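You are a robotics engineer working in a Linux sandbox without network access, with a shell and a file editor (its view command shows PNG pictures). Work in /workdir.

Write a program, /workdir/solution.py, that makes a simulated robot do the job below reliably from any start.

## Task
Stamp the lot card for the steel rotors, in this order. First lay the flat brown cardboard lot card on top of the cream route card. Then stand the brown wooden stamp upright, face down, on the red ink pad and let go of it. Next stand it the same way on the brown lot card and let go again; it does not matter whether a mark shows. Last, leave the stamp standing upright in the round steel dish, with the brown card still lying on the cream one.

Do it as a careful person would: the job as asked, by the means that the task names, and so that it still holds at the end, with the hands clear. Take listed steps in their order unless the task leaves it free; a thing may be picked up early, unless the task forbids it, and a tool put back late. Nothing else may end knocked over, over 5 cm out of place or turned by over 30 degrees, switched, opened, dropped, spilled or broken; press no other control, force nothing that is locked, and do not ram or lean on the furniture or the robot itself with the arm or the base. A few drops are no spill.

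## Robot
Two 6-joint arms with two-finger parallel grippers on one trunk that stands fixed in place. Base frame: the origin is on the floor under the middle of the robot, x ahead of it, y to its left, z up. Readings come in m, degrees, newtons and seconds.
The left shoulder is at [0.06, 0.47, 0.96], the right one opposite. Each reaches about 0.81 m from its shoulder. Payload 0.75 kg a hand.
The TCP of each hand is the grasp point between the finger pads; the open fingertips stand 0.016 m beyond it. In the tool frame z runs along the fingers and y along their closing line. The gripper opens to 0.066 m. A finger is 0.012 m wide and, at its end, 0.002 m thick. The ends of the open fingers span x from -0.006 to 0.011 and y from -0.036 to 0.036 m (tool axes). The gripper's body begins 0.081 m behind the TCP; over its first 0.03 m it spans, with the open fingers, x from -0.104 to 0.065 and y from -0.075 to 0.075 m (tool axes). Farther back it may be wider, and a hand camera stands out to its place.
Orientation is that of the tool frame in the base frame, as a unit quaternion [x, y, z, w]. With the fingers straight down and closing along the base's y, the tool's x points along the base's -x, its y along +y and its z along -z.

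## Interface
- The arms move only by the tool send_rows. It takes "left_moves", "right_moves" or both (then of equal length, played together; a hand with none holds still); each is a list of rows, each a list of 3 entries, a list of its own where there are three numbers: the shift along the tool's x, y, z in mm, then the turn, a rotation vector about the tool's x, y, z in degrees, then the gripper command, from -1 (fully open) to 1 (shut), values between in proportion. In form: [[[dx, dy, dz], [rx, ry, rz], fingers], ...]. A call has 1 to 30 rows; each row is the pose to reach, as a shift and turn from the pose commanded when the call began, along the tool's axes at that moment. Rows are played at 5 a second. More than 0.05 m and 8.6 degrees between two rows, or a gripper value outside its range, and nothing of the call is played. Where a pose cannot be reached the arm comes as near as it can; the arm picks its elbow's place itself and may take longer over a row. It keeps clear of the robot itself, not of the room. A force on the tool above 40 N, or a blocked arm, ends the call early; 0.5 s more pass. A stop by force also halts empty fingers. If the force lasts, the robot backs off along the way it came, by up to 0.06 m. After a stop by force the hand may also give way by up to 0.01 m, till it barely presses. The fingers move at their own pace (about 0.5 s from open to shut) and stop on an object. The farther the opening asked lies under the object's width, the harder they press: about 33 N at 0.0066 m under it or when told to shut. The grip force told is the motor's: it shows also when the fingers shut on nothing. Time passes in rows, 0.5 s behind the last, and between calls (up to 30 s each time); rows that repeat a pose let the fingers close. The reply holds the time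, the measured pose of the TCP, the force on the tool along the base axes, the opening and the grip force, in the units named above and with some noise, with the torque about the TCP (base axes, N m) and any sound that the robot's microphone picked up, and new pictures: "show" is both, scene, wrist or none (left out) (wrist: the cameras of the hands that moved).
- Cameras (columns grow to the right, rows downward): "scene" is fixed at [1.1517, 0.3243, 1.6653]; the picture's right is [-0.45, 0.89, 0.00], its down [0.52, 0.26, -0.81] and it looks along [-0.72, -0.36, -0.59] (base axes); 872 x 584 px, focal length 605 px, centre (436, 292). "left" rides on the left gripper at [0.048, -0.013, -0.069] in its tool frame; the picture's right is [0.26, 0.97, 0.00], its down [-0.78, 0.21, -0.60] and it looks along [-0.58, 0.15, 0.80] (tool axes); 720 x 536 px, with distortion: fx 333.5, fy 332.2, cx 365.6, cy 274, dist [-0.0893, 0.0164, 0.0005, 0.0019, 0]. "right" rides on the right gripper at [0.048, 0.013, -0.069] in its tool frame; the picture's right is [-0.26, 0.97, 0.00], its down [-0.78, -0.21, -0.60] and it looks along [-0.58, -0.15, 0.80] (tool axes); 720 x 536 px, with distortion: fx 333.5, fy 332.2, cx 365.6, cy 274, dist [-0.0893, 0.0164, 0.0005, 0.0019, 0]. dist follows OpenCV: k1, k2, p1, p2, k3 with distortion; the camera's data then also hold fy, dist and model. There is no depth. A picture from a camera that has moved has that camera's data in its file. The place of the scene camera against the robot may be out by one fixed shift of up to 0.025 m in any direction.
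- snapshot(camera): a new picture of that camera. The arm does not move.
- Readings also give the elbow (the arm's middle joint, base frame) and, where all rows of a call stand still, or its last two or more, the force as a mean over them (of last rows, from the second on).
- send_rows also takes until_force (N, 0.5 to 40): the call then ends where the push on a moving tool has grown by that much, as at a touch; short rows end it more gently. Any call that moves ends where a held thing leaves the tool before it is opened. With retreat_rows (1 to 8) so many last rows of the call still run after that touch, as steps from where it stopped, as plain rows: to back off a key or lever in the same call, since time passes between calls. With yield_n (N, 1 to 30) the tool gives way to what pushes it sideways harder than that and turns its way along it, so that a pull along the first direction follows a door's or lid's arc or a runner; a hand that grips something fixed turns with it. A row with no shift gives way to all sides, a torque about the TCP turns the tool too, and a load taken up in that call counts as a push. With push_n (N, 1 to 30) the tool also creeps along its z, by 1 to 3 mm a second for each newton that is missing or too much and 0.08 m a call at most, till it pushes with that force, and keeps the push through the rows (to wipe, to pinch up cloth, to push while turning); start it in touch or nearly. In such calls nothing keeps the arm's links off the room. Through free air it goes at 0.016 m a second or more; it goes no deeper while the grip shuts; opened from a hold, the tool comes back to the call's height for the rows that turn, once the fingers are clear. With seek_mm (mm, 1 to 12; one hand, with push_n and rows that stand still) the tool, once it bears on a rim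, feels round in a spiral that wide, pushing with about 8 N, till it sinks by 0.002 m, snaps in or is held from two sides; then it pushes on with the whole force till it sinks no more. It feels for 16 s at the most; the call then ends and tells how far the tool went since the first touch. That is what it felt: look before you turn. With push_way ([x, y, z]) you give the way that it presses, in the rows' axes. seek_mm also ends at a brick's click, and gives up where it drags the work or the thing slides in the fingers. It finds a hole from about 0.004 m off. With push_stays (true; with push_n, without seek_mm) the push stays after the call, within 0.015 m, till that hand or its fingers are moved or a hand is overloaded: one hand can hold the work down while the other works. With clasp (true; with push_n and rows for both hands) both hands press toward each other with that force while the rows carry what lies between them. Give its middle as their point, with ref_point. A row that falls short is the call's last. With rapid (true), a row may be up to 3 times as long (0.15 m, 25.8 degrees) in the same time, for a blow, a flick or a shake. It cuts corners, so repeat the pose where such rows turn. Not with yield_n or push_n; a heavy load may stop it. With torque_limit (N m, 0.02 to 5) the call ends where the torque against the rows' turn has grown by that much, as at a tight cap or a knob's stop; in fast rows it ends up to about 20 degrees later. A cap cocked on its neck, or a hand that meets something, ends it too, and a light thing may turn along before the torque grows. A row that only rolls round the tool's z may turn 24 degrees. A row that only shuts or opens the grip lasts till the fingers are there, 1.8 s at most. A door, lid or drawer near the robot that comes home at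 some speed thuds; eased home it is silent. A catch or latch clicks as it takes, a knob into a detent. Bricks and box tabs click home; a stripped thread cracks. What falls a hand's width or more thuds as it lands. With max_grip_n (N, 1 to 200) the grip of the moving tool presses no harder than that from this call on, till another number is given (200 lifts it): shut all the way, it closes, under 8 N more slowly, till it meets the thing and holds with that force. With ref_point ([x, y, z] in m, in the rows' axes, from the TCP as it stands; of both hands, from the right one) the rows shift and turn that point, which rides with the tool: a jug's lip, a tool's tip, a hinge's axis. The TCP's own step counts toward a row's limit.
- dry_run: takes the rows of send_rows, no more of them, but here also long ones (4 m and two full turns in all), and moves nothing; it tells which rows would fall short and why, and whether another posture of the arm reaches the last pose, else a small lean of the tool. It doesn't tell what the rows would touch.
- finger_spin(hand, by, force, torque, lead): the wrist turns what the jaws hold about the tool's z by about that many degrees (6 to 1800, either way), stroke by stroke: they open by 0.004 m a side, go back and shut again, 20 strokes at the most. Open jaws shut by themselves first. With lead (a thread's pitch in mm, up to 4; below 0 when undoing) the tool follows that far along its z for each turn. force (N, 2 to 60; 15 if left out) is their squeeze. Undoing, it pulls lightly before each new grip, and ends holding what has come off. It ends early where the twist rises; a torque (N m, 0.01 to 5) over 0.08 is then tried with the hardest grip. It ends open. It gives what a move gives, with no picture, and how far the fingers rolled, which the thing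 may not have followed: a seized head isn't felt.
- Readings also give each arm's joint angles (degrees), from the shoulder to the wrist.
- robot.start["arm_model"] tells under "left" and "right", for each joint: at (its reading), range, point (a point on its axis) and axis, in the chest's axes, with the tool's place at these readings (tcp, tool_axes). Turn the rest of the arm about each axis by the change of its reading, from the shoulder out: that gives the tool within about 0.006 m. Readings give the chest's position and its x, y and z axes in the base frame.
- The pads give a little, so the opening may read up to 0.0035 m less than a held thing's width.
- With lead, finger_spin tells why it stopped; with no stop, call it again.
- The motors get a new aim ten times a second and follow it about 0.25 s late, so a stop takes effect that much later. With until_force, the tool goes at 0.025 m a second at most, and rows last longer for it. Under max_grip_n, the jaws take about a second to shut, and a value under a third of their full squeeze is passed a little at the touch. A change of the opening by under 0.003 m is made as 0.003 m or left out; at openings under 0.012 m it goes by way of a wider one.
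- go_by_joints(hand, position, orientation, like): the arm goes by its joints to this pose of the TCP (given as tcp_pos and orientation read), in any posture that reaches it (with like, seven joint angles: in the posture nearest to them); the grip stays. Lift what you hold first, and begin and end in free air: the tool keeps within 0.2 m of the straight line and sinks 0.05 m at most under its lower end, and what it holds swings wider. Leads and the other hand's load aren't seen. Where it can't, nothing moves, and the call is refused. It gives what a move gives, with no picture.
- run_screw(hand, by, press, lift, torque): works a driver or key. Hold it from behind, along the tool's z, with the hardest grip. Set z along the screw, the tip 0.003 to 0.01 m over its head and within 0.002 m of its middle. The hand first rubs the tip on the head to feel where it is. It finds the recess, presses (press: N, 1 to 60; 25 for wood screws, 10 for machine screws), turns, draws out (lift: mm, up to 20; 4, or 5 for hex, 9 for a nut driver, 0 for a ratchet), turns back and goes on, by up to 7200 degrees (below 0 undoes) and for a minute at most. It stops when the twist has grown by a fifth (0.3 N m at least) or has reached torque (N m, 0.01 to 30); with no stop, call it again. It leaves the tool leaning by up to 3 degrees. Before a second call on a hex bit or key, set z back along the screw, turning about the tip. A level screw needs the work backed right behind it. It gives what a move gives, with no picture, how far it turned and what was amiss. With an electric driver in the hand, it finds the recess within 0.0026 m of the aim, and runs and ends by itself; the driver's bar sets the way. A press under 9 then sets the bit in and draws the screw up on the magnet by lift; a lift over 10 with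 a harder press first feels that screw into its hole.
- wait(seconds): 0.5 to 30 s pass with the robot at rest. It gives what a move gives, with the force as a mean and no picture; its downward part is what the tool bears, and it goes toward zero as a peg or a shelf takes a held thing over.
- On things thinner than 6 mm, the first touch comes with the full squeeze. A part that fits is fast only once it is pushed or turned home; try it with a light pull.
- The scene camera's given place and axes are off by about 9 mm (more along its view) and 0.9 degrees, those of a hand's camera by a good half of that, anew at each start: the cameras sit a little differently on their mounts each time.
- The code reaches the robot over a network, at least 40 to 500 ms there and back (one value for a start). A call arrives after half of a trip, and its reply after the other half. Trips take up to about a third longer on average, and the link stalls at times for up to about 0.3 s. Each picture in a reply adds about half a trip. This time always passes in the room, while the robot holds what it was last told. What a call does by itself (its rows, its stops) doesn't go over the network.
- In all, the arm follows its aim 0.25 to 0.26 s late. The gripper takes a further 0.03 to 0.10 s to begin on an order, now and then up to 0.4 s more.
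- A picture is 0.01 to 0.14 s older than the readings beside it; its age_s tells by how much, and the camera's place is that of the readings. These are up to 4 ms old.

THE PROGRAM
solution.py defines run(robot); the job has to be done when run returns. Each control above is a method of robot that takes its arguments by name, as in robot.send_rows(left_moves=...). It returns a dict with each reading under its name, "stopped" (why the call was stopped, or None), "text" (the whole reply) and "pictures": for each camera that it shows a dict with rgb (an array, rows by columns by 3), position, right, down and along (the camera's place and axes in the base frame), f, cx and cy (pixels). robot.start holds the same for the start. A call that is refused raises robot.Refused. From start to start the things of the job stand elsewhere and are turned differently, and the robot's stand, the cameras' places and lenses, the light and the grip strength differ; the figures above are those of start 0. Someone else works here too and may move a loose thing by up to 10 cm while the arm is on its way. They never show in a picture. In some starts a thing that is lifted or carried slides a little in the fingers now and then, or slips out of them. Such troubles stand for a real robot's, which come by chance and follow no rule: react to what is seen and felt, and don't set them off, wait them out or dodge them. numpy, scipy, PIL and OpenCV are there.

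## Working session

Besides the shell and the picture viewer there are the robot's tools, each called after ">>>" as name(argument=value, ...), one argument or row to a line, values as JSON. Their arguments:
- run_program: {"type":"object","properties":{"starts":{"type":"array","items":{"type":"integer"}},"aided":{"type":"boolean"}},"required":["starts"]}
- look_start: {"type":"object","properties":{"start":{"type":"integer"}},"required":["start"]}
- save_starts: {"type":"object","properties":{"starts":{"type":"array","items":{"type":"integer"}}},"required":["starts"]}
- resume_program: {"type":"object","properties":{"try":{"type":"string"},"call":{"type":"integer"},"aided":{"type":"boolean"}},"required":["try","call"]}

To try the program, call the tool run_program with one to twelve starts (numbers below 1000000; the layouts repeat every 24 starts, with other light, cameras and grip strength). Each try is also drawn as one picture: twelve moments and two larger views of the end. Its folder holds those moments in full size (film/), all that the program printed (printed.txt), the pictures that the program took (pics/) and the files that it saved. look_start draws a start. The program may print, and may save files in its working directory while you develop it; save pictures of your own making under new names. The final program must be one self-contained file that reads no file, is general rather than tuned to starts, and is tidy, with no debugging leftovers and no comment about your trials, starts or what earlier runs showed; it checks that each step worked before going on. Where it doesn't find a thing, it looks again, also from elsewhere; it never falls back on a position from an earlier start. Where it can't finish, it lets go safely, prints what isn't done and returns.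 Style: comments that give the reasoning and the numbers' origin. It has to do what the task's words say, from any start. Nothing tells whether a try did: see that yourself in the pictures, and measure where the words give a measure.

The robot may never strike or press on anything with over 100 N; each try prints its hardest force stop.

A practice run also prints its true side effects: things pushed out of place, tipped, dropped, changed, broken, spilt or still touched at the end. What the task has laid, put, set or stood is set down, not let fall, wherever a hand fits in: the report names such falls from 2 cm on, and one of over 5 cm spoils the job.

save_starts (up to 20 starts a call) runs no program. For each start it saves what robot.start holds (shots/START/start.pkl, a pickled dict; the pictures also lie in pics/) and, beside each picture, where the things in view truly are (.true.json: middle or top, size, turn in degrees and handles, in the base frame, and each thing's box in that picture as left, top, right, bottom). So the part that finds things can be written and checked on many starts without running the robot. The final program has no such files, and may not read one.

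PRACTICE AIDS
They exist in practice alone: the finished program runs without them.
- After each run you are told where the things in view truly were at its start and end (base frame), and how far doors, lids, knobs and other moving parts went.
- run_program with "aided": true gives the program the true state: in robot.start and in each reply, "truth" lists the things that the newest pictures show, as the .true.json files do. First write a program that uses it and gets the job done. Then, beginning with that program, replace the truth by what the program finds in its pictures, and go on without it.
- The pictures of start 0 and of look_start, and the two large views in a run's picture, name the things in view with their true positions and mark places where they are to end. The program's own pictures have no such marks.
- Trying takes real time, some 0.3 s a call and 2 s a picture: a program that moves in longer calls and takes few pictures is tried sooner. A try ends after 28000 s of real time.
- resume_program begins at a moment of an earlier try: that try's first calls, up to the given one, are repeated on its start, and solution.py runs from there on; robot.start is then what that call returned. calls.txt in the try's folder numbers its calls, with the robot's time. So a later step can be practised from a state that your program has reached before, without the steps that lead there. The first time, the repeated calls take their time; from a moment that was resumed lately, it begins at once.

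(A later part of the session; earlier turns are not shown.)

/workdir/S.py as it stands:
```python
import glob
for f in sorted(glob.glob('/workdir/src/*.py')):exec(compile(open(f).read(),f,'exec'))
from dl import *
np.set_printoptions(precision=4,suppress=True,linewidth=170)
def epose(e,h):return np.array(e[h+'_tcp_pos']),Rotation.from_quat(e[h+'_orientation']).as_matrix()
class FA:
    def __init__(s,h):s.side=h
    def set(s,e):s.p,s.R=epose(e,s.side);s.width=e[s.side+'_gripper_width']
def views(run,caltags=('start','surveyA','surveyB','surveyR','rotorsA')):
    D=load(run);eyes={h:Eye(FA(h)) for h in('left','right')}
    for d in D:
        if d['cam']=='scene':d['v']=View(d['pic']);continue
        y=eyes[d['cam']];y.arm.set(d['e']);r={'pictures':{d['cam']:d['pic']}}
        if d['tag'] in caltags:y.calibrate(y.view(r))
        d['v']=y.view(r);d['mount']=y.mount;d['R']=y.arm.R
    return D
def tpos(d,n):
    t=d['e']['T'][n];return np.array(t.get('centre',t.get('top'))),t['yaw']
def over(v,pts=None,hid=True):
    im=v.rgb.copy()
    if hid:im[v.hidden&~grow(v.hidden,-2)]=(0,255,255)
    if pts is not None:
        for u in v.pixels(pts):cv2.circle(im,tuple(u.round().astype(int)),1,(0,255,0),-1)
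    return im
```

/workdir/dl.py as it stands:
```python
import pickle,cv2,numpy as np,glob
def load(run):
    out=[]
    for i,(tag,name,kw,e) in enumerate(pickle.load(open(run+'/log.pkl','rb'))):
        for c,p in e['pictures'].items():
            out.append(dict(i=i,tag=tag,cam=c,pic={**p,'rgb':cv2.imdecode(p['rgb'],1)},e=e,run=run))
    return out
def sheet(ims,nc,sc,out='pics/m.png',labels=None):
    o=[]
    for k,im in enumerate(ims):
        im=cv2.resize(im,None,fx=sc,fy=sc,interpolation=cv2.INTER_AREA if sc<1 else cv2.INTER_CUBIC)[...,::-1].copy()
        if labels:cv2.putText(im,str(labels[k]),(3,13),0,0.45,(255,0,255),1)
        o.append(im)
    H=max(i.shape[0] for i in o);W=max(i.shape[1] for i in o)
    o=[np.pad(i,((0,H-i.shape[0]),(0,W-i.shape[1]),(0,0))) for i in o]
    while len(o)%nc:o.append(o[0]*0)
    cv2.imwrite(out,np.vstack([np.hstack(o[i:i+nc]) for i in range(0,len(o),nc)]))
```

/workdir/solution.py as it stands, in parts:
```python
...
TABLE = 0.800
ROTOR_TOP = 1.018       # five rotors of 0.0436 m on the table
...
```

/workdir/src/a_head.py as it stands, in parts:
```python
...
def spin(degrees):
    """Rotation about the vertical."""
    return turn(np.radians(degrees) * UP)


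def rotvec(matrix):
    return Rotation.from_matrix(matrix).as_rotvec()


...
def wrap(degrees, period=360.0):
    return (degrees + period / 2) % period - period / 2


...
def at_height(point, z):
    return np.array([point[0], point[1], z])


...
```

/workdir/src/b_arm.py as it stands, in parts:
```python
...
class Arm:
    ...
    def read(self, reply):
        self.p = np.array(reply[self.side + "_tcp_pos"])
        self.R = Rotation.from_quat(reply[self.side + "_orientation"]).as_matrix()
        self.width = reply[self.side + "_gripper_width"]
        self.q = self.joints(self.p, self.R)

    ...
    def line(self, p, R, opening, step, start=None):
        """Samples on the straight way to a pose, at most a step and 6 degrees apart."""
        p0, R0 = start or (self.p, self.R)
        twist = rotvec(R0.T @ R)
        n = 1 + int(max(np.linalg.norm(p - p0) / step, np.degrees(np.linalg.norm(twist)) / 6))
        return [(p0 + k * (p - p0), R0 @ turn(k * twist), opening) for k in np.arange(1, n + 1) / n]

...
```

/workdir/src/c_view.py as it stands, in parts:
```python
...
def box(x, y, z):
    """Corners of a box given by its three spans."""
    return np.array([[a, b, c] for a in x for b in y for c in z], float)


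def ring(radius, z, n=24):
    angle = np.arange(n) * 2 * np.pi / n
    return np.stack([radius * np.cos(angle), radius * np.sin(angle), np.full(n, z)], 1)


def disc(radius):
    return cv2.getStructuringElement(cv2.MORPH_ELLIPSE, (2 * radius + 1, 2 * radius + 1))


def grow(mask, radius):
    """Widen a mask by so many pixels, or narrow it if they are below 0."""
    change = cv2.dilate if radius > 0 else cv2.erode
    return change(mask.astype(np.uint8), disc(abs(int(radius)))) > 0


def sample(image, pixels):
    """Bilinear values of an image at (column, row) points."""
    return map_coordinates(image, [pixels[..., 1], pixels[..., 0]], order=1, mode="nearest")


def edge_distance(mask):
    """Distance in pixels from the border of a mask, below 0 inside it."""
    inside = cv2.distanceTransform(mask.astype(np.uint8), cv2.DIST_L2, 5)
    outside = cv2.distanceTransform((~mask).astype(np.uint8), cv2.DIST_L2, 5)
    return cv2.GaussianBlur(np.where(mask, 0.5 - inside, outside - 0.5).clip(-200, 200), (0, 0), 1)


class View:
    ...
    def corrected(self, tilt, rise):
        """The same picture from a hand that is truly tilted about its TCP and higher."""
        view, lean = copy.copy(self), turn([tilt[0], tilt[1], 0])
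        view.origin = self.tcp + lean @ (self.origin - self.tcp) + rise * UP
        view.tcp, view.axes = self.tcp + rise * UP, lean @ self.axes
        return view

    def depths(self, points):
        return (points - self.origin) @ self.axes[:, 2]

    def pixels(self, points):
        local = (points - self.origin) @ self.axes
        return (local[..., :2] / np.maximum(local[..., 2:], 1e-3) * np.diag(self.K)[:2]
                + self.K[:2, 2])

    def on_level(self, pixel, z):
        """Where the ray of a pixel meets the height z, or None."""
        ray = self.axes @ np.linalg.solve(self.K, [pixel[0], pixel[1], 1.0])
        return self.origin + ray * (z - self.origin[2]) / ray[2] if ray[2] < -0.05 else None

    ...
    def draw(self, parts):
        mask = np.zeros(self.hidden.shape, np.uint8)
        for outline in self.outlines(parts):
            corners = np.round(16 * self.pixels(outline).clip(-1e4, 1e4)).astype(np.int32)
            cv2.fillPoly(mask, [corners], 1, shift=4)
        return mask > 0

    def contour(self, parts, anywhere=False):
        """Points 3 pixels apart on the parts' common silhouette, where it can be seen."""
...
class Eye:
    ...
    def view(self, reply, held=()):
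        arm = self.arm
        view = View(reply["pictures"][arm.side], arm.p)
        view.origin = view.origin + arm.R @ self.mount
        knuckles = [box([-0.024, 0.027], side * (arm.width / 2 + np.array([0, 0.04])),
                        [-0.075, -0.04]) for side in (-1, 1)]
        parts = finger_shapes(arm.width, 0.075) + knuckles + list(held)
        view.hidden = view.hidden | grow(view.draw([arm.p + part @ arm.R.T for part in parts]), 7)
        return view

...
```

View /workdir/pics/m.png

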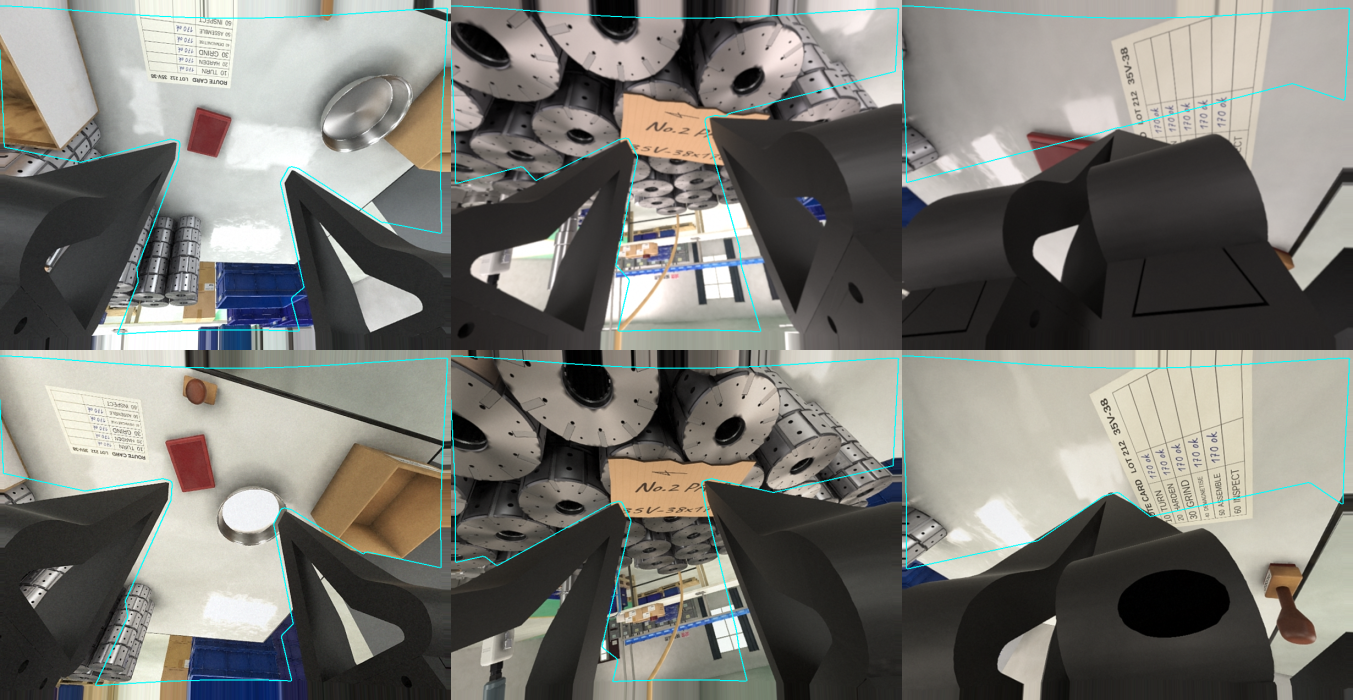

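```bash
cd /workdir; sed -i 's/box(\[-0.024, 0.027\]/box([-0.022, 0.024]/' src/c_view.py; cat > src/d_find.py <<'EOF'
# ---------------------------------------------------------------------------------- the things

# Shapes in metres, measured in close pictures. Each has its origin in the middle of its foot and
# its x along its long side.
CARD_THICKNESS, PAD_HEIGHT, DISH_HEIGHT = 0.003, 0.014, 0.042
CARD_OUTLINE = np.array([[-0.072, 0.046], [0.072, 0.046], [0.072, -0.046], [0.050, -0.043],
                         [0.027, -0.047], [0.018, -0.043], [0.000, -0.048], [-0.015, -0.040],
                         [-0.035, -0.043], [-0.055, -0.040], [-0.072, -0.046]])     # -y is torn
CARD = [np.c_[CARD_OUTLINE, np.full(len(CARD_OUTLINE), CARD_THICKNESS)]]
PAD = [box([-0.05, 0.05], [-0.035, 0.035], [0, PAD_HEIGHT])]
KNOB_HEIGHT = 0.056     # the knob is widest here
KNOB_RINGS = [(0.006, 0.040), (0.013, 0.056), (0.0115, 0.066), (0.007, 0.070)]
HANDLE = [np.vstack([ring(r, z) for r, z in KNOB_RINGS]),
          np.vstack([ring(0.0062, 0.018), ring(0.0058, 0.040)])]
BLOCK = [box([-0.024, 0.024], [-0.014, 0.014], [0, 0.018])]
DISH_RIM, DISH_FLOOR = 0.074, 0.066     # radii
# The route card's print as (x from, x to, y from, y to, darkness): heading, steps, entries.
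ROUTE_ROWS = 0.026 - 0.0123 * np.arange(6)
ROUTE_PRINT = ([(-0.064, 0.001, 0.0365, 0.0435, 1.0), (0.009, 0.065, 0.0375, 0.0425, 1.0)]
               + [(-0.063, -0.018, y - 0.0025, y + 0.0025, 0.7) for y in ROUTE_ROWS]
               + [(-0.007, 0.014, y - 0.0025, y + 0.0025, 0.5) for y in ROUTE_ROWS[:5]])

# A thing that was found: the middle of its foot, its turn in degrees, how sure that is (0 to 1),
# and the view as corrected by it.
Found = namedtuple("Found", "p yaw score view")


def placed(shape, p, yaw):
    return [part @ spin(yaw).T + p for part in shape]


def level_grid(centre, half, z, cell):
    """Points of a level grid round a centre; rows run along x and columns along y."""
    x, y = (c + np.arange(-int(h / cell), int(h / cell) + 1) * cell
            for c, h in zip(centre[:2], np.broadcast_to(half, 2)))
    return np.stack(np.broadcast_arrays(x[:, None], y, z), -1)


def correlate(image, kernel):
    return cv2.filter2D(image.astype(np.float32), -1, kernel.astype(np.float32),
                        borderType=cv2.BORDER_CONSTANT)


def scan(view, image, pattern, centre, half, z, yaws, cell=0.004):
    """The best match of a flat pattern, given as (polygon, value) pairs, in an image laid out at
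    height z. Only what can be seen is compared, and a match counts less the less is seen."""
    radius = max(np.linalg.norm(polygon, axis=1).max() for polygon, _ in pattern) + 0.012
    grid, n = level_grid(centre, np.add(half, radius), z, cell), int(radius / cell)
    plan, seen = view.plan(image, grid)
    plan, inside = plan * seen, disc(n)
    count = np.maximum(correlate(seen, inside), 1)
    total = correlate(plan, inside)
    spread = np.maximum(correlate(plan ** 2, inside) - total ** 2 / count, 0) + 1e-3 * count
    best = Found(None, 0.0, -1.0, view)
    for yaw in yaws:
        fine = np.zeros((4 * (2 * n + 1),) * 2, np.float32)
        for polygon, value in pattern:
            corners = (polygon @ spin(yaw)[:2, :2].T / cell + n + 0.5) * 4 - 0.5
            cv2.fillPoly(fine, [np.round(corners[:, ::-1]).astype(np.int32)], value)
        kernel = cv2.GaussianBlur(cv2.resize(fine, inside.shape, interpolation=cv2.INTER_AREA),
                                  (0, 0), 0.8) * inside
        weight = correlate(seen, kernel)
        own = np.maximum(correlate(seen, kernel ** 2) - weight ** 2 / count, 1e-3)
        score = ((correlate(plan, kernel) - total * weight / count) / np.sqrt(spread * own)
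                 * np.sqrt(np.maximum(weight, 0) / kernel.sum()))[n:-n, n:-n]
        row, column = np.unravel_index(score.argmax(), score.shape)
        if score[row, column] > best.score:
            best = Found(grid[n + row, n + column], float(yaw), float(score[row, column]), view)
    return best


def fit(view, shape, mask, p, yaw, tilt_error=3.0, height_error=0.01):
    """Fit a shape that stands at a known height to the border of a mask.

    The hand's true tilt and height are fitted with it, held near their readings by the errors
    expected of them. The score is the share of the outline that lies on the border, times the
    share of the inside that the mask fills."""
    edge, z = edge_distance(mask), p[2]
    unit = np.array([0.03, 0.03, 20.0, np.radians(tilt_error), np.radians(tilt_error), height_error])
    first = np.array([p[0], p[1], yaw, 0, 0, 0])

    def state(x):
        x = first + x * unit
        return np.array([x[0], x[1], z]), x[2], view.corrected(x[3:5], x[5])

    def misfit(x, points, soft):
        p, yaw, seen = state(x)
        off = sample(edge, seen.pixels(points @ spin(yaw).T + p)) / soft
        # Far-off points lose their pull. Neighbours share their errors, so that the whole
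        # outline counts as about 36 measurements.
        return np.r_[np.sign(off) * np.sqrt(np.log1p(off ** 2) * 36 / len(off)), x]

    x = np.zeros(6)
    for soft in (6.0, 2.5, 1.0, 1.0):
        p, yaw, seen = state(x)
        points = seen.contour(placed(shape, p, yaw))
        if len(points) < 12:
            return Found(p, yaw, 0.0, view)
        x = least_squares(misfit, x, args=((points - p) @ spin(yaw), soft), max_nfev=15).x
    p, yaw, seen = state(x)
    parts = placed(shape, p, yaw)
    points, inside = seen.contour(parts), seen.draw(parts) & ~view.hidden
    if len(points) < 12 or not inside.any():
        return Found(p, yaw, 0.0, view)
    on_border = np.mean(np.abs(sample(edge, seen.pixels(points))) < 1.5 + len(points) / 150)
    in_sight = min(1.0, 2.0 * len(points) / len(seen.contour(parts, anywhere=True)))
    return Found(p, yaw, float(on_border * mask[inside].mean() * in_sight), seen)


def coloured(view, hues, strength):
    """Pixels within a span of hues, with specks taken off and holes (writing, glints) filled."""
    mask = (view.hue > hues[0]) & (view.hue < hues[1]) & (view.strength > strength)
    return binary_fill_holes(grow(grow(mask, -1), 1))


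# Hues and strengths in all lights: pad -3 degrees and 0.86, knob 17 to 33 and 0.47, lot card 49
# (up to 83 where it is overexposed) and 0.30, stamp block and boxes 50 to 56 and 0.45.
def card_mask(view):
    mask = (view.hue > 36) & (view.hue < 100) & (view.strength > 0.17) & (view.yellow < 0.32)
    return binary_fill_holes(grow(grow(grow(mask, 1), -3), 2))


def find_card(view, centre, half, z, **errors):
    mask = card_mask(view)
    rough = scan(view, mask, [(CARD_OUTLINE, 1.0)], centre, half, z, range(0, 180, 10))
    if rough.score < 0.35:
        return None
    found = max((fit(view, CARD, mask, rough.p, rough.yaw + flip, **errors) for flip in (0, 180)),
                key=lambda f: f.score)
    return found if found.score > 0.5 else None


def find_pad(view, centre, half, **errors):
    mask = coloured(view, (-20, 9), 0.25)
    top = PAD[0][[0, 2, 6, 4], :2]
    rough = scan(view, mask, [(top, 1.0)], centre, half, TABLE + PAD_HEIGHT / 2, range(0, 180, 10))
    if rough.score < 0.35:
        return None
    found = fit(view, PAD, mask, at_height(rough.p, TABLE), rough.yaw, **errors)
    return found if found.score > 0.5 else None


def find_stamp(view, centre, half, z, **errors):
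    """The stamp standing upright at height z, by its red-brown handle."""
    mask = coloured(view, (9, 38), 0.2)
    # The knob is the thickest part of the handle, so the deepest point of each patch is tried.
    depth = cv2.distanceTransform((mask & ~view.hidden).astype(np.uint8), cv2.DIST_L2, 5)
    count, labels = cv2.connectedComponents((depth > 3).astype(np.uint8))
    fits = []
    for label in range(1, count):
        row, column = np.unravel_index((depth * (labels == label)).argmax(), depth.shape)
        knob = view.on_level((column, row), z + KNOB_HEIGHT)
        if knob is None or np.any(np.abs(knob[:2] - centre[:2]) > half):
            continue
        if 0.006 < depth[row, column] * view.depths(knob) / view.K[0, 0] < 0.022:
            fits.append(fit(view, HANDLE, mask, at_height(knob, z), 0.0, **errors))
    found = max(fits, key=lambda f: f.score, default=None)
    return found if found and found.score > 0.5 else None


def find_route_card(view, centre, half):
    """The cream card can be as white as the table, so it is found by the layout of its print."""
    grey = cv2.GaussianBlur(view.rgb.astype(np.float32).mean(2), (0, 0), 0.7)
    stroke = 0.003 * view.K[0, 0] / max(view.origin[2] - TABLE, 0.1)    # pixels, at the most
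    paper = cv2.morphologyEx(grey, cv2.MORPH_CLOSE, disc(int(stroke) + 1))
    ink = cv2.GaussianBlur((1 - grey / (paper + 1)).clip(0, 0.4), (0, 0), 0.6 * stroke)
    # Dark and coloured things have fine dark lines of their own.
    bare = copy.copy(view)
    other = (paper < 0.55 * np.percentile(paper[~view.hidden], 85)) | (view.strength > 0.24)
    bare.hidden = view.hidden | grow(grow(other, -2), 6)
    pattern = [(np.array([[a, c], [b, c], [b, d], [a, d]]), v) for a, b, c, d, v in ROUTE_PRINT]
    rough = scan(bare, 8 * ink, pattern, centre, half, TABLE, range(0, 360, 8), 0.003)
    if rough.p is None:
        return None
    found = scan(bare, 8 * ink, pattern, rough.p, 0.015, TABLE, rough.yaw + np.arange(-8, 9, 2), 0.002)
    return found if found.score > 0.3 else None


def find_dish(view, centre, half):
    """Bare steel has no colour of its own; the dish is found by the circles of rim and floor."""
    cell, n = 0.002, 42
    x, y = np.mgrid[-n:n + 1, -n:n + 1] * cell
    radial = np.exp(2j * np.arctan2(y, x))
    grey, score = np.log(view.bright + 4), 0
    for z, radius, share in ((TABLE + DISH_HEIGHT, DISH_RIM, 0.65), (TABLE + 0.004, DISH_FLOOR, 0.35)):
        grid = level_grid(centre, np.add(half, n * cell), z, cell)
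        plan, seen = view.plan(grey, grid)
        slope = np.gradient(plan, axis=0) + 1j * np.gradient(plan, axis=1)
        # Doubled angles make a dark and a bright side of an edge count alike.
        power = cv2.GaussianBlur(np.abs(slope).astype(np.float32) ** 2, (0, 0), 1.2) + 0.02 ** 2
        field = slope ** 2 / power * grow(seen, -1)
        bands = [np.exp(-((np.hypot(x, y) - radius * scale) / 0.0025) ** 2)
                 for scale in (0.94, 0.97, 1.0, 1.03, 1.06)]     # the hand's height is uncertain
        circle = np.max([(correlate(field.real, band * radial.real)
                          + correlate(field.imag, band * radial.imag)) / band.sum()
                         for band in bands], 0)
        score = score + share * cv2.GaussianBlur(cv2.dilate(circle, disc(1)), (0, 0), 1)[n:-n, n:-n]
    row, column = np.unravel_index(score.argmax(), score.shape)
    found = Found(at_height(grid[n + row, n + column], TABLE), 0.0, float(score[row, column]), view)
    return found if found.score > 0.15 else None


EOF
cat > t1.py <<'EOF'
from S import *
import time,sys
C,H=np.array([0.42,0.07,0.8]),np.array([0.22,0.4])
def tl(f):
    a=rotvec(f.view.axes@v.axes.T);return '%4.1f %4.1f dz%3.0f'%(*np.degrees(a[:2]),1000*(f.view.tcp[2]-v.tcp[2]))
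for r in sorted(glob.glob(sys.argv[1])):
    print(r)
    for d in views(r):
        v=d['v'];t=d['tag'];out=[]
        if t=='start':continue
        jobs={}
        if t[:6]=='survey':jobs={'route card':lambda:find_route_card(v,C,H),'ink pad':lambda:find_pad(v,C,H),'inspection stamp':lambda:find_stamp(v,C,H,0.8),'dish':lambda:find_dish(v,C,H)}
        elif t[:5]=='stamp':jobs={'inspection stamp':lambda:find_stamp(v,C,H,0.8)}
        elif t[:5]=='route':jobs={'route card':lambda:find_route_card(v,tpos(d,'route card')[0],0.12)}
        elif t=='ink pad':jobs={t:lambda:find_pad(v,C,H)}
        elif t=='dish':jobs={t:lambda:find_dish(v,C,H)}
        else:jobs={'lot card':lambda:find_card(v,np.array([0.68,-0.38]),0.25,ROTOR_TOP)}
        for n,j in jobs.items():
            if len(sys.argv)>2 and n[:5] not in sys.argv[2]:continue
            f=j();P,yaw=tpos(d,n)
            out.append(n[:5]+(' none' if f is None else ' %.2f(%3.0f %3.0f)'%(f.score,*(1000*(f.p-P)[:2]))+('' if t[:6]=='survey' else ' y%.0f '%wrap(f.yaw-yaw,180)+tl(f))))
        if out:print('  ',t[:12],*out,sep='|',end='\n' if t[:6]=='survey' or t in('dish','card2','route right2') else '')
EOF
time python t1.py 'runs/013_start[01]'
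```

```text
runs/013_start0
  |surveyA|route 0.46( 21 -31)|ink p 0.52( 49 -16)|inspe 0.94( 10 -20)|dish 0.88( 12 -18)
  |surveyB|route 0.64( 20 -24)|ink p 0.96( 15 -18)|inspe 0.94(  6 -18)|dish 0.77(  8 -18)
  |stamp0.11|inspe 0.72(  3 -21) y-26 -0.3  0.2 dz -2  |stamp0.03|inspe 0.72( -3 -14) y-26  0.5  0.9 dz -4  |ink pad|ink p 0.98( 12 -17) y1  0.2 -1.1 dz -2  |dish|dish 0.63( 12 -12) y1  0.0  0.0 dz  0
  |surveyR|route 0.77(-31   4)|ink p 0.83(-22  13)|inspe 0.53(-21  12)|dish 0.39(-18   2)
  |rotorsA|lot c 0.83(-15  14) y-32 -0.4 -1.8 dz  1  |card1|lot c 0.75(-13  10) y-33 -0.8 -1.0 dz  1  |card2|lot c 0.69( -3  -1) y-35 -1.3 -2.0 dz  3
  |route right|route 0.79(-15   0) y-4  0.0  0.0 dz  0  |route right2|route 0.74( -9  -7) y-4  0.0  0.0 dz  0
runs/013_start1
  |surveyA|route 0.74( 11 -12)|ink p 0.95( 19 -12)|inspe 0.88(  9 -11)|dish 0.62( 12 -10)
  |surveyB|route 0.70( 10  -9)|ink p 0.96( 16  -8)|inspe 0.83(  6 -11)|dish 0.52(  8 -12)
  |stamp0.11|inspe 0.70(  1  -5) y32  0.2  0.5 dz -4  |stamp0.03|inspe 0.74(  0  -6) y37  0.2  0.9 dz -2  |ink pad|ink p 0.98(  6 -10) y-1 -0.9 -0.2 dz  3  |dish|dish 0.77( 10  -2) y15  0.0 -0.0 dz  0
  |surveyR|route 0.65(-16  30)|ink p 0.93(-14  44)|inspe none|dish 0.31(178 -498)
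  |rotorsA|lot c none  |card1|lot c 0.83( -4  19) y-30 -0.7  0.4 dz -1  |card2|lot c 0.88( -1   8) y-31 -0.2 -0.0 dz  0
  |route right|route 0.77( -8  11) y2 -0.0  0.0 dz  0  |route right2|route 0.58( -6   5) y2 -0.0  0.0 dz  0
real	0m9.630s
user	0m9.694s
sys	0m0.280s
```

```bash
cd /workdir; cat > t2.py <<'EOF'
from S import *
C,H=np.array([0.42,0.07,0.8]),np.array([0.22,0.4])
A=[];Rr=[];ims=[];W=[]
for r in sorted(glob.glob('runs/01[23]*')):
    for d in views(r):
        v=d['v'];t=d['tag']
        if t in('card1','card2','card3'):
            f=find_card(v,np.array([0.68,-0.38]),0.25,ROTOR_TOP)
            if f and abs(wrap(f.yaw+122))<20:
                g=level_grid([0,0],[0.085,0.06],0.003,0.00025)@spin(f.yaw).T+f.p
                a,s=f.view.plan(card_mask(v),g);A.append(a*s);W.append(s)
            else:print(r,t,f and f.yaw)
        if t=='route right':
            f=find_route_card(v,tpos(d,'route card')[0],0.12)
            g=level_grid([0,0],[0.085,0.06],0,0.00025)@spin(f.yaw).T+f.p
            a,s=v.plan(v.rgb.mean(2),g)
            if len(Rr)<1 and '013_start9' in r:Rr.append(a)
        if t=='stamp0.03' and r[-2:] in('t1','16','19'):
            f=find_stamp(v,C,H,0.8);u=f.view.pixels(f.p+[0,0,0.045]).astype(int)
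            im=cv2.resize(v.rgb[u[1]-100:u[1]+100,u[0]-75:u[0]+75],None,fx=3,fy=3,interpolation=cv2.INTER_CUBIC)
            for p in (f.view.pixels(f.view.contour(placed(HANDLE,f.p,0)))-u+[75,100])*3+1:cv2.circle(im,tuple(p.round().astype(int)),1,(0,255,0),-1)
            m=coloured(v,(9,38),0.2)[u[1]-100:u[1]+100,u[0]-75:u[0]+75];m=cv2.resize(m.astype(np.uint8),None,fx=3,fy=3,interpolation=0)>0;im[m&~grow(m,-1)]=(0,0,255);ims.append(im)
def deco(a):
    im=cv2.cvtColor(a.T[::-1].astype(np.uint8).copy(),cv2.COLOR_GRAY2RGB)
    for k in range(-8,9):cv2.line(im,(340+40*k,0),(340+40*k,480),(0,160,255) if k else (255,0,0),1);cv2.line(im,(0,240+40*k),(680,240+40*k),(0,160,255) if k else (255,0,0),1)
    return im
M=np.sum(A,0)/np.maximum(np.sum(W,0),1)
c=max(cv2.findContours((M>0.5).astype(np.uint8),0,1)[0],key=len);P=cv2.approxPolyDP(c,2.5,True)[:,0,::-1]*0.00025-[0.085,0.06];print(P.round(4).tolist())
Q=P@spin(-122)[:2,:2].T;print(np.ptp(Q,axis=0),(Q.max(0)+Q.min(0))/2,cv2.moments(P.astype(np.float32)*1000)['m10']/cv2.moments(P.astype(np.float32)*1000)['m00'],cv2.moments(P.astype(np.float32)*1000)['m01']/cv2.moments(P.astype(np.float32)*1000)['m00'])
top=np.hstack([deco(M*255),deco(Rr[0])]);bot=np.hstack(ims);bot=np.pad(bot,((0,0),(0,top.shape[1]-bot.shape[1]),(0,0)))
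cv2.imwrite('pics/m.png',np.vstack([top,bot])[...,::-1])
EOF
python t2.py
```

```text
runs/012_start14 card1 59.465673505727366
runs/012_start14 card2 59.224985302459615
runs/012_start14 card3 58.201611242711266
runs/012_start2 card2 58.50216486200915
runs/012_start2 card3 57.212642848374166
runs/013_start0 card2 55.207209029617395
runs/013_start1 card1 60.07301783463058
runs/013_start1 card2 59.43974395047268
runs/013_start16 card1 56.11951427630824
runs/013_start16 card2 55.190272097441486
runs/013_start19 card1 60.3512528496333
runs/013_start19 card2 58.95832933265588
runs/013_start23 card1 58.34972454447928
runs/013_start23 card2 57.57946699640131
runs/013_start39 card1 58.33260158083974
runs/013_start39 card2 57.81718350395143
runs/013_start5 card2 64.7168988691077
runs/013_start9 card1 57.79860207387152
runs/013_start9 card2 57.158755671252926
[[-0.0745, 0.0448], [-0.0698, 0.0098], [-0.0703, 0.0045], [-0.0693, 0.0028], [-0.0715, -0.0092], [-0.0693, -0.0115], [-0.07, -0.0125], [-0.0688, -0.0165], [-0.0698, -0.0167], [-0.0693, -0.018], [-0.07, -0.0185], [-0.0655, -0.0302], [-0.0665, -0.0328], [-0.0652, -0.0347], [-0.0662, -0.035], [-0.0645, -0.0397], [-0.0652, -0.0405], [-0.0645, -0.0415], [-0.0655, -0.042], [-0.0642, -0.044], [-0.0652, -0.0452], [-0.067, -0.0427], [-0.067, -0.0507], [-0.0642, -0.0548], [-0.0608, -0.0555], [-0.0558, -0.0542], [-0.053, -0.0555], [-0.042, -0.0525], [-0.042, -0.051], [-0.0313, -0.0482], [-0.0318, -0.0475], [-0.0288, -0.0468], [-0.027, -0.0478], [-0.0193, -0.0455], [-0.008, -0.048], [-0.0013, -0.046], [0.0008, -0.0468], [0.0035, -0.046], [0.007, -0.0465], [0.0075, -0.045], [0.0102, -0.0445], [0.0225, -0.0475], [0.0448, -0.0425], [0.048, -0.044], [0.066, -0.044], [0.07, -0.0427], [0.072, -0.0405], [0.0712, -0.0145], [0.073, 0.0093], [0.072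, 0.013], [0.0728, 0.0145], [0.0718, 0.021], [0.0718, 0.0398], [0.0705, 0.0445], [0.0615, 0.0472], [0.0515, 0.045], [0.0495, 0.0465], [0.0455, 0.0455], [0.0402, 0.0472], [0.0385, 0.0468], [0.0377, 0.0452], [0.0348, 0.0445], [0.0332, 0.0458], [0.0305, 0.045], [0.0277, 0.0462], [0.0225, 0.0455], [0.021, 0.0468], [0.0175, 0.045], [0.0117, 0.0445], [0.007, 0.0465], [0.0028, 0.0458], [-0.0005, 0.047], [-0.0073, 0.0455], [-0.0085, 0.0442], [-0.0142, 0.0458], [-0.0203, 0.044], [-0.0213, 0.0452], [-0.028, 0.0448], [-0.0295, 0.0458], [-0.033, 0.045], [-0.038, 0.0458], [-0.047, 0.0498], [-0.0548, 0.0485], [-0.0695, 0.0485], [-0.073, 0.0472], [-0.073, 0.0458]]
[0.1521 0.1671] [0.0027 0.0002] -0.7075660071063661 -0.10219248641374105
```

View /workdir/pics/m.png

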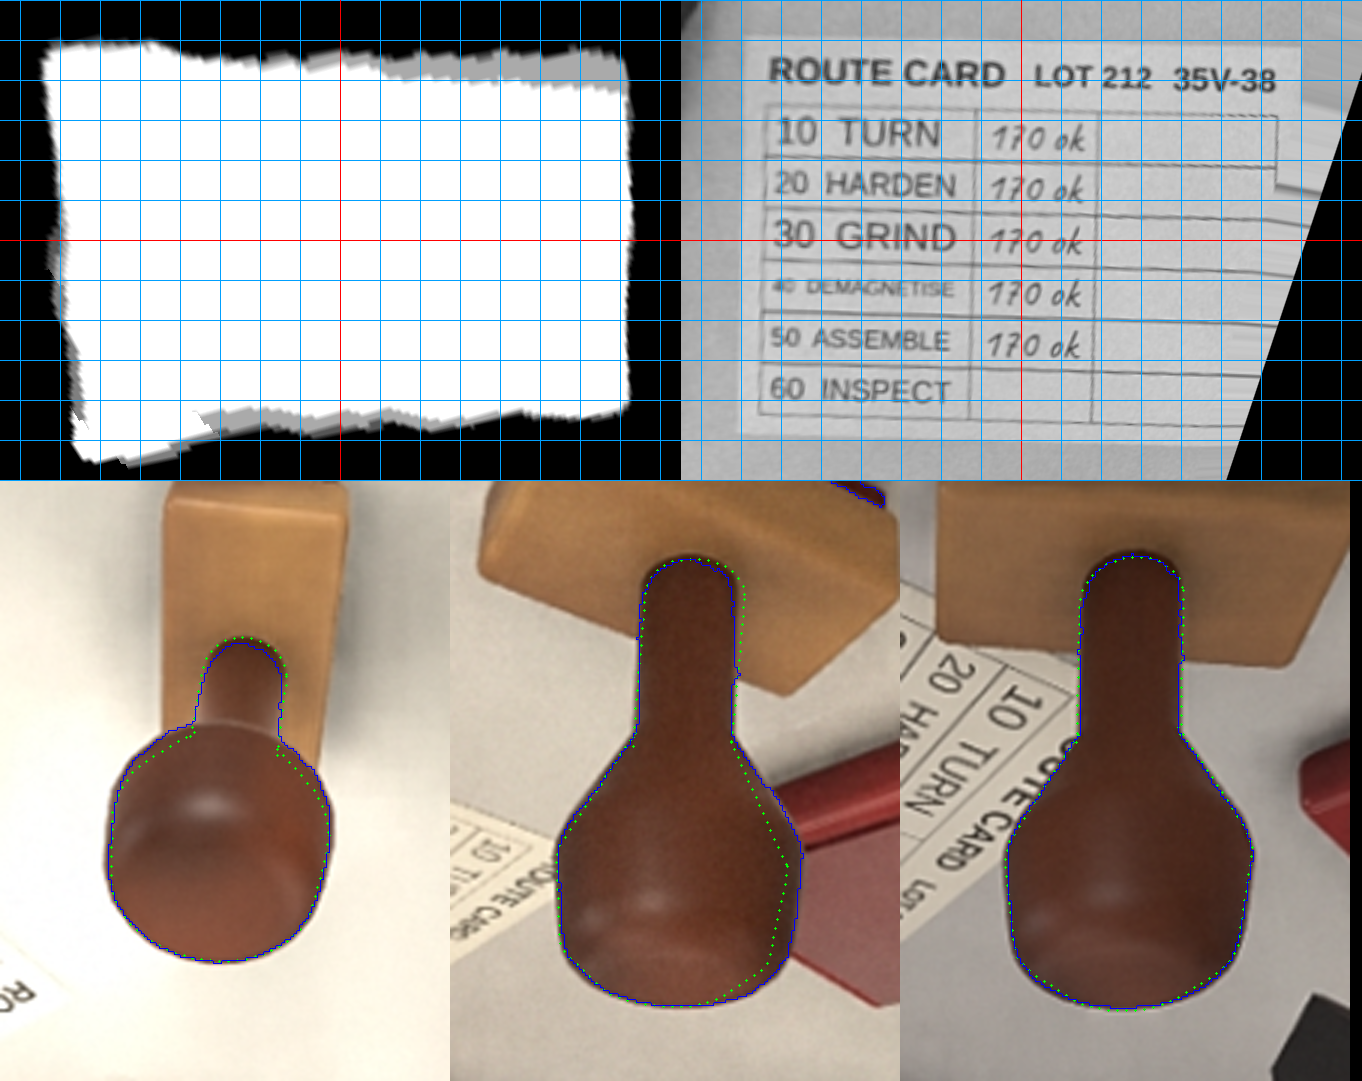

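```bash
cd /workdir; python - <<'EOF'
s=open('src/c_view.py').read()
s=s.replace('return map_coordinates(image, [pixels[..., 1], pixels[..., 0]], order=1, mode="nearest")','return map_coordinates(image, [pixels[..., 1], pixels[..., 0]], float, order=1, mode="nearest")')
open('src/c_view.py','w').write(s)
s=open('src/d_find.py').read()
a=s.index('CARD_OUTLINE =');b=s.index('CARD = [')
s=s[:a]+'''CARD_OUTLINE = np.array([[-0.072, 0.047], [0.073, 0.041], [0.074, -0.044], [0.046, -0.043],
                         [0.023, -0.047], [0.010, -0.043], [-0.008, -0.047], [-0.025, -0.044],
                         [-0.053, -0.054], [-0.066, -0.054]])     # the side toward -y is torn
'''+s[b:]
open('src/d_find.py','w').write(s)
s=open('t2.py').read().replace("2.5,True","4,True")
open('t2.py','w').write(s)
EOF
python t2.py
```

```text
[[-0.0723, 0.0448], [-0.0728, 0.0318], [-0.0703, 0.0238], [-0.0685, 0.0068], [-0.0703, -0.0162], [-0.0672, -0.0247], [-0.0662, -0.0465], [-0.0675, -0.0502], [-0.065, -0.0532], [-0.049, -0.0528], [-0.0355, -0.047], [-0.02, -0.0448], [-0.0058, -0.047], [0.0135, -0.0438], [0.0265, -0.0462], [0.0452, -0.0425], [0.0602, -0.0445], [0.0722, -0.0427], [0.074, -0.0412], [0.0735, 0.0353], [0.0715, 0.0415], [0.042, 0.0438], [0.036, 0.0423], [0.022, 0.0433], [0.012, 0.042], [0.0057, 0.0442], [-0.0028, 0.044], [-0.0073, 0.0423], [-0.0128, 0.0445], [-0.018, 0.043], [-0.038, 0.0448], [-0.047, 0.0478], [-0.0693, 0.0472]]
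[0.1513 0.1665] [0.0011 0.0006] 0.2297746360048563 -0.9054660786320913
```

View /workdir/pics/m.png

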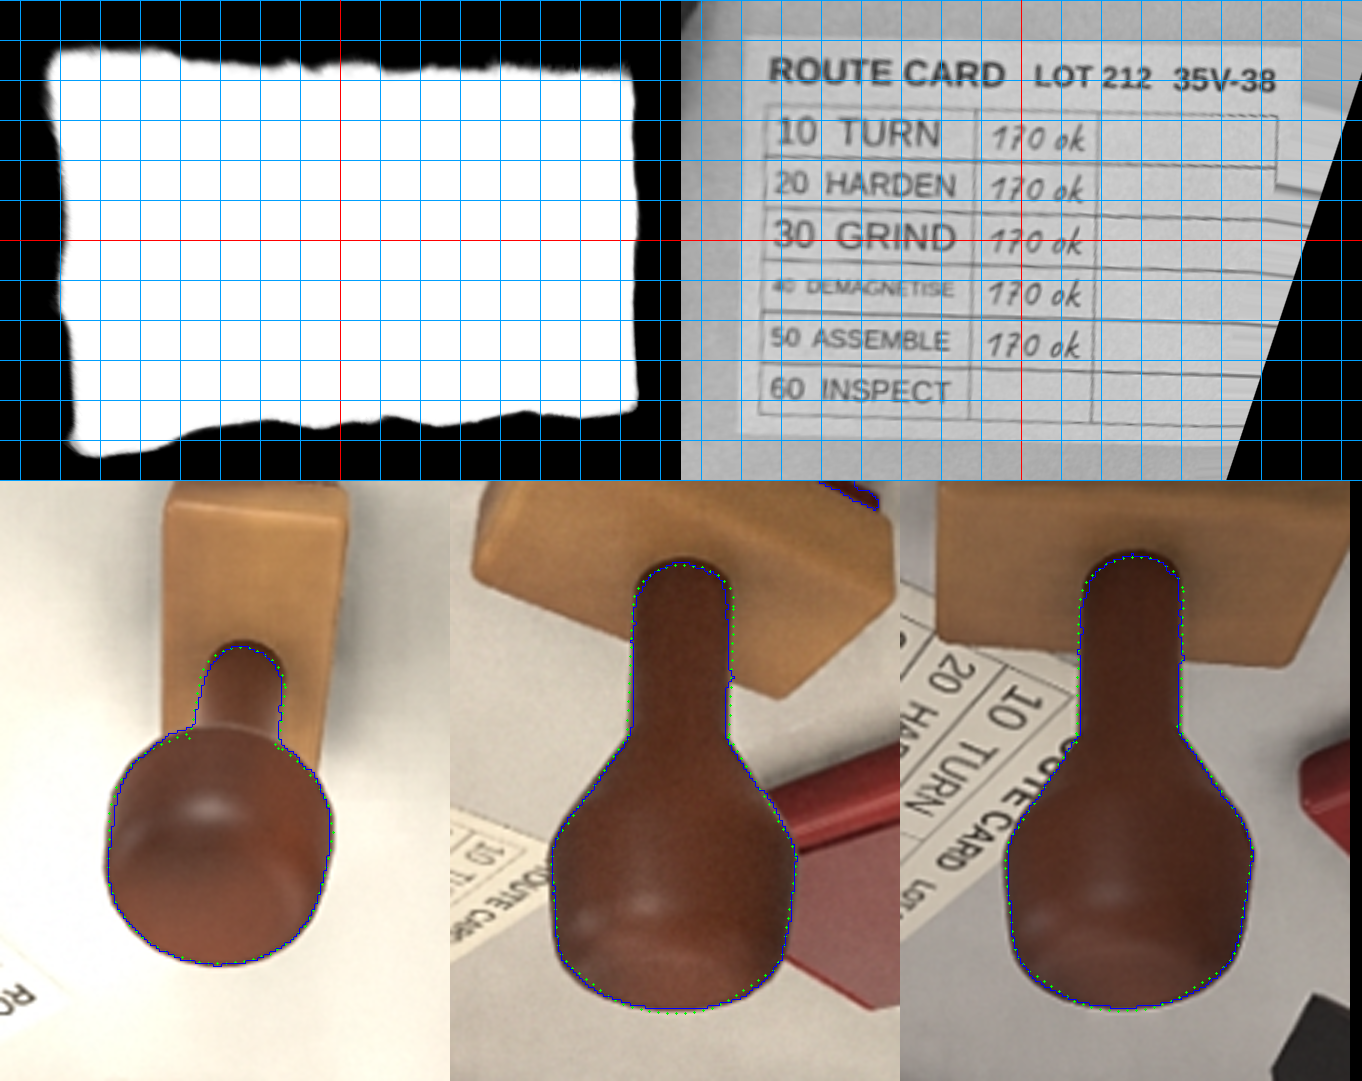

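```bash
cd /workdir; python - <<'EOF'
s=open('src/d_find.py').read()
a=s.index('CARD_OUTLINE =');b=s.index('CARD = [')
s=s[:a]+'''CARD_OUTLINE = np.array([       # the long side toward -y is torn
    [-0.074, 0.048], [-0.048, 0.048], [-0.020, 0.0435], [0.073, 0.0425], [0.0745, -0.043],
    [0.060, -0.0445], [0.045, -0.0425], [0.026, -0.0465], [0.013, -0.044], [-0.006, -0.047],
    [-0.020, -0.045], [-0.036, -0.047], [-0.050, -0.053], [-0.067, -0.0545], [-0.067, -0.028],
    [-0.070, -0.016], [-0.0685, 0.007]])
'''+s[b:]
open('src/d_find.py','w').write(s)
EOF
python t1.py 'runs/013_start*'
```

```text
runs/013_start0
  |surveyA|route 0.46( 21 -31)|ink p 0.92(163 -52)|inspe 0.94( -4 -11)|dish 0.88( 12 -18)
  |surveyB|route 0.64( 20 -24)|ink p 0.97( 17 -20)|inspe 0.96(  6 -21)|dish 0.77(  8 -18)
  |stamp0.11|inspe 0.89( -8  -7) y-27  4.5  3.9 dz -5  |stamp0.03|inspe 0.95( -7  -8) y-26  4.7  4.1 dz -7  |ink pad|ink p 0.98( 14 -15) y1  0.6 -1.8 dz -2  |dish|dish 0.63( 12 -12) y1  0.0  0.0 dz  0
  |surveyR|route 0.77(-31   4)|ink p 0.99( -4  15)|inspe 0.87(  1 -18)|dish 0.39(-18   2)
  |rotorsA|lot c 0.95(-11   7) y-33 -2.9 -1.2 dz  7  |card1|lot c 0.98( -8   5) y-34 -3.2 -1.6 dz  1  |card2|lot c 0.98( -2  -5) y-35 -4.0 -1.2 dz  7
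  |route right|route 0.79(-15   0) y-4  0.0  0.0 dz  0  |route right2|route 0.74( -9  -7) y-4  0.0  0.0 dz  0
runs/013_start1
  |surveyA|route 0.74( 11 -12)|ink p 0.97( 22  -2)|inspe 0.93( -7  -7)|dish 0.62( 12 -10)
  |surveyB|route 0.70( 10  -9)|ink p 0.96( 17   3)|inspe 0.95( -3 -18)|dish 0.52(  8 -12)
  |stamp0.11|inspe 0.96( -7   2) y34  3.2  4.3 dz -6  |stamp0.03|inspe 0.95( -3  -3) y32  3.0  3.8 dz -5  |ink pad|ink p 0.99(  4 -12) y-1 -1.7  0.6 dz  3  |dish|dish 0.77( 10  -2) y15  0.0 -0.0 dz  0
  |surveyR|route 0.65(-16  30)|ink p 0.97(  6  37)|inspe none|dish 0.31(178 -498)
  |rotorsA|lot c none  |card1|lot c 0.98( -6  18) y-31 -2.0  0.9 dz  0  |card2|lot c 0.97( -2   7) y-31 -1.4  0.9 dz  2
  |route right|route 0.77( -8  11) y2 -0.0  0.0 dz  0  |route right2|route 0.58( -6   5) y2 -0.0  0.0 dz  0
runs/013_start16
  |surveyA|route 0.72(-19 -36)|ink p 0.97(-21 -32)|inspe 0.87(-19  10)|dish 0.77(-29 -27)
  |surveyB|route 0.63(-10 -28)|ink p 0.97( -1 -18)|inspe 0.94(-18   7)|dish 0.77(-27 -21)
  |stamp0.11|inspe 0.96(  1  15) y-12  7.6 -0.2 dz -5  |stamp0.03|inspe 0.96(  3  10) y-14  7.9  0.8 dz -8  |ink pad|ink p 0.99(  6  -2) y4  3.6 -2.1 dz  2  |dish|dish 0.58( -7 -17) y89  0.0  0.0 dz  0
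  |surveyR|route 0.75( -4  13)|ink p 0.97( 13   7)|inspe 0.93(-17 -12)|dish 0.34(  9  15)
  |rotorsA|lot c 0.96(-12   3) y-35 -0.5  3.0 dz  4  |card1|lot c 0.97( -7   0) y-35 -0.4  2.9 dz  1  |card2|lot c 0.98( -3  -1) y-36 -1.1  2.9 dz -2
  |route right|route 0.73( -3  16) y-2 -0.0 -0.0 dz  0  |route right2|route 0.60( -3  10) y-2  0.0  0.0 dz  0
runs/013_start19
  |surveyA|route 0.74( -6  20)|ink p none|inspe 0.90(-11  40)|dish 0.76(-21  22)
  |surveyB|route 0.64(  1   9)|ink p 0.99(  0  11)|inspe 0.96(  1  31)|dish 0.77(-19  14)
  |stamp0.11|inspe 0.95(  6  24) y-30  3.6 -2.3 dz  0  |stamp0.03|inspe 0.97(  8  17) y-39  3.8 -1.9 dz -2  |ink pad|ink p 0.99(  3   3) y6 -1.2 -2.5 dz 11  |dish|dish 0.59(-11  10) y36  0.0 -0.0 dz  0
  |surveyR|route 0.70( -5   0)|ink p 0.98(  8   9)|inspe 0.92(-10   1)|dish 0.47(-19   4)
  |rotorsA|lot c 0.96( -3  13) y-31  0.4  0.9 dz  6  |card1|lot c 0.98( -5  13) y-31  0.3  0.4 dz  1  |card2|lot c 0.98( -1   3) y-32  0.6  0.5 dz  3
  |route right|route 0.75( -3  -5) y2 -0.0 -0.0 dz  0  |route right2|route 0.64(  0 -11) y2 -0.0 -0.0 dz  0
runs/013_start23
  |surveyA|route 0.78( 16  22)|ink p 0.78( 30  27)|inspe 0.95(  1  17)|dish 0.88(  6  26)
  |surveyB|route 0.69( 13  15)|ink p 0.97( 16  11)|inspe none|dish 0.88(  2  20)
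  |stamp0.11|inspe 0.93( -1  13) y68  2.1  1.4 dz -1  |stamp0.03|inspe 0.98(  0   9) y68  1.9  1.9 dz -2  |ink pad|ink p 0.99(  5  -5) y3 -2.9 -0.7 dz  7  |dish|dish 0.70(  2   8) y-17 -0.0  0.0 dz  0
  |surveyR|route 0.75( -8 -23)|ink p 0.97( 18  -6)|inspe none|dish 0.47(-16 -28)
  |rotorsA|lot c 0.96( -4   3) y-33  0.9 -1.6 dz  8  |card1|lot c 0.98( -3   4) y-33  0.9 -2.1 dz  5  |card2|lot c 0.98(  1  -0) y-34  0.8 -2.2 dz  7
  |route right|route 0.79( -2 -18) y0 -0.0  0.0 dz  0  |route right2|route 0.65(  1 -17) y0  0.0  0.0 dz  0
runs/013_start39
  |surveyA|route 0.76(-11 -38)|ink p 0.96( 12 -17)|inspe 0.95(-17 -37)|dish 0.76(-34 -44)
  |surveyB|route 0.69(-11 -32)|ink p 0.95(  7 -12)|inspe none|dish 0.65(-38 -52)
  |stamp0.11|inspe 0.89(-14  -3) y-70  7.1  1.0 dz -6  |stamp0.03|inspe 0.82( -7  -4) y-61  7.2  0.2 dz -6  |ink pad|ink p 0.97(  2 -15) y3  2.8 -2.3 dz  1  |dish|dish 0.64(  2 -26) y-3  0.0  0.0 dz  0
  |surveyR|route 0.62( -1  16)|ink p none|inspe none|dish 0.33( 12 -550)
  |rotorsA|lot c none  |card1|lot c 0.98( -7   9) y-33 -0.4  1.6 dz -1  |card2|lot c 0.98( -2   4) y-33 -0.1  1.7 dz  1
  |route right|route 0.60(  0 -24) y2 -0.0  0.0 dz  0  |route right2|route 0.53(  3 -43) y4  0.0  0.0 dz  0
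runs/013_start5
  |surveyA|route 0.68( 29 -20)|ink p 0.96( 22 -24)|inspe 0.93(  1  -5)|dish 0.82( 21 -12)
  |surveyB|route 0.69( 20 -17)|ink p 0.98(  9 -13)|inspe 0.96( 15 -17)|dish 0.71( 15  -8)
  |stamp0.11|inspe 0.91( -8  -1) y85  5.6  5.0 dz -5  |stamp0.03|inspe 0.93( -5  -6) y-88  5.8  5.6 dz -4  |ink pad|ink p 0.99(  5 -23) y1 -3.0  1.3 dz  2  |dish|dish 0.76( 13  -8) y-90 -0.0  0.0 dz  0
  |surveyR|route 0.72( 29 -17)|ink p 0.98( 25   3)|inspe 0.95( -6 -33)|dish 0.33( -9 -28)
  |rotorsA|lot c 0.96( -8  11) y-32  6.6  2.7 dz  4  |card1|lot c 0.98( -5  10) y-32  6.3  1.9 dz  3  |card2|lot c 0.98( -2   9) y-30  7.0  3.0 dz  5
  |route right|route 0.76( 13 -10) y8  0.0 -0.0 dz  0  |route right2|route 0.73(  7  -7) y10  0.0 -0.0 dz  0
runs/013_start9
  |surveyA|route 0.77( 20  30)|ink p 0.96( 26  24)|inspe 0.94(  8  19)|dish 0.59( 25  37)
  |surveyB|route 0.70( 16  24)|ink p 0.98( 14  25)|inspe 0.96(  9  -4)|dish 0.48( 25  37)
  |stamp0.11|inspe 0.97( -1  12) y70 -0.9  4.8 dz -3  |stamp0.03|inspe 0.96(  1   7) y72 -1.1  4.6 dz -1  |ink pad|ink p 0.98( 12   9) y-2 -2.6 -0.7 dz  8  |dish|dish 0.68(  5  17) y-46 -0.0  0.0 dz  0
  |surveyR|route 0.74(  7 -10)|ink p 0.97(  8  23)|inspe none|dish 0.32(-51 -533)
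  |rotorsA|lot c 0.55( -2  -5) y-33 -0.3 -0.2 dz -1  |card1|lot c 0.97( -6   2) y-34  1.8  2.0 dz  4  |card2|lot c 0.98( -1   2) y-34  2.1  1.5 dz  2
  |route right|route 0.77(  4  -3) y2 -0.0  0.0 dz  0  |route right2|route 0.60(  3  -3) y2  0.0 -0.0 dz  0
```

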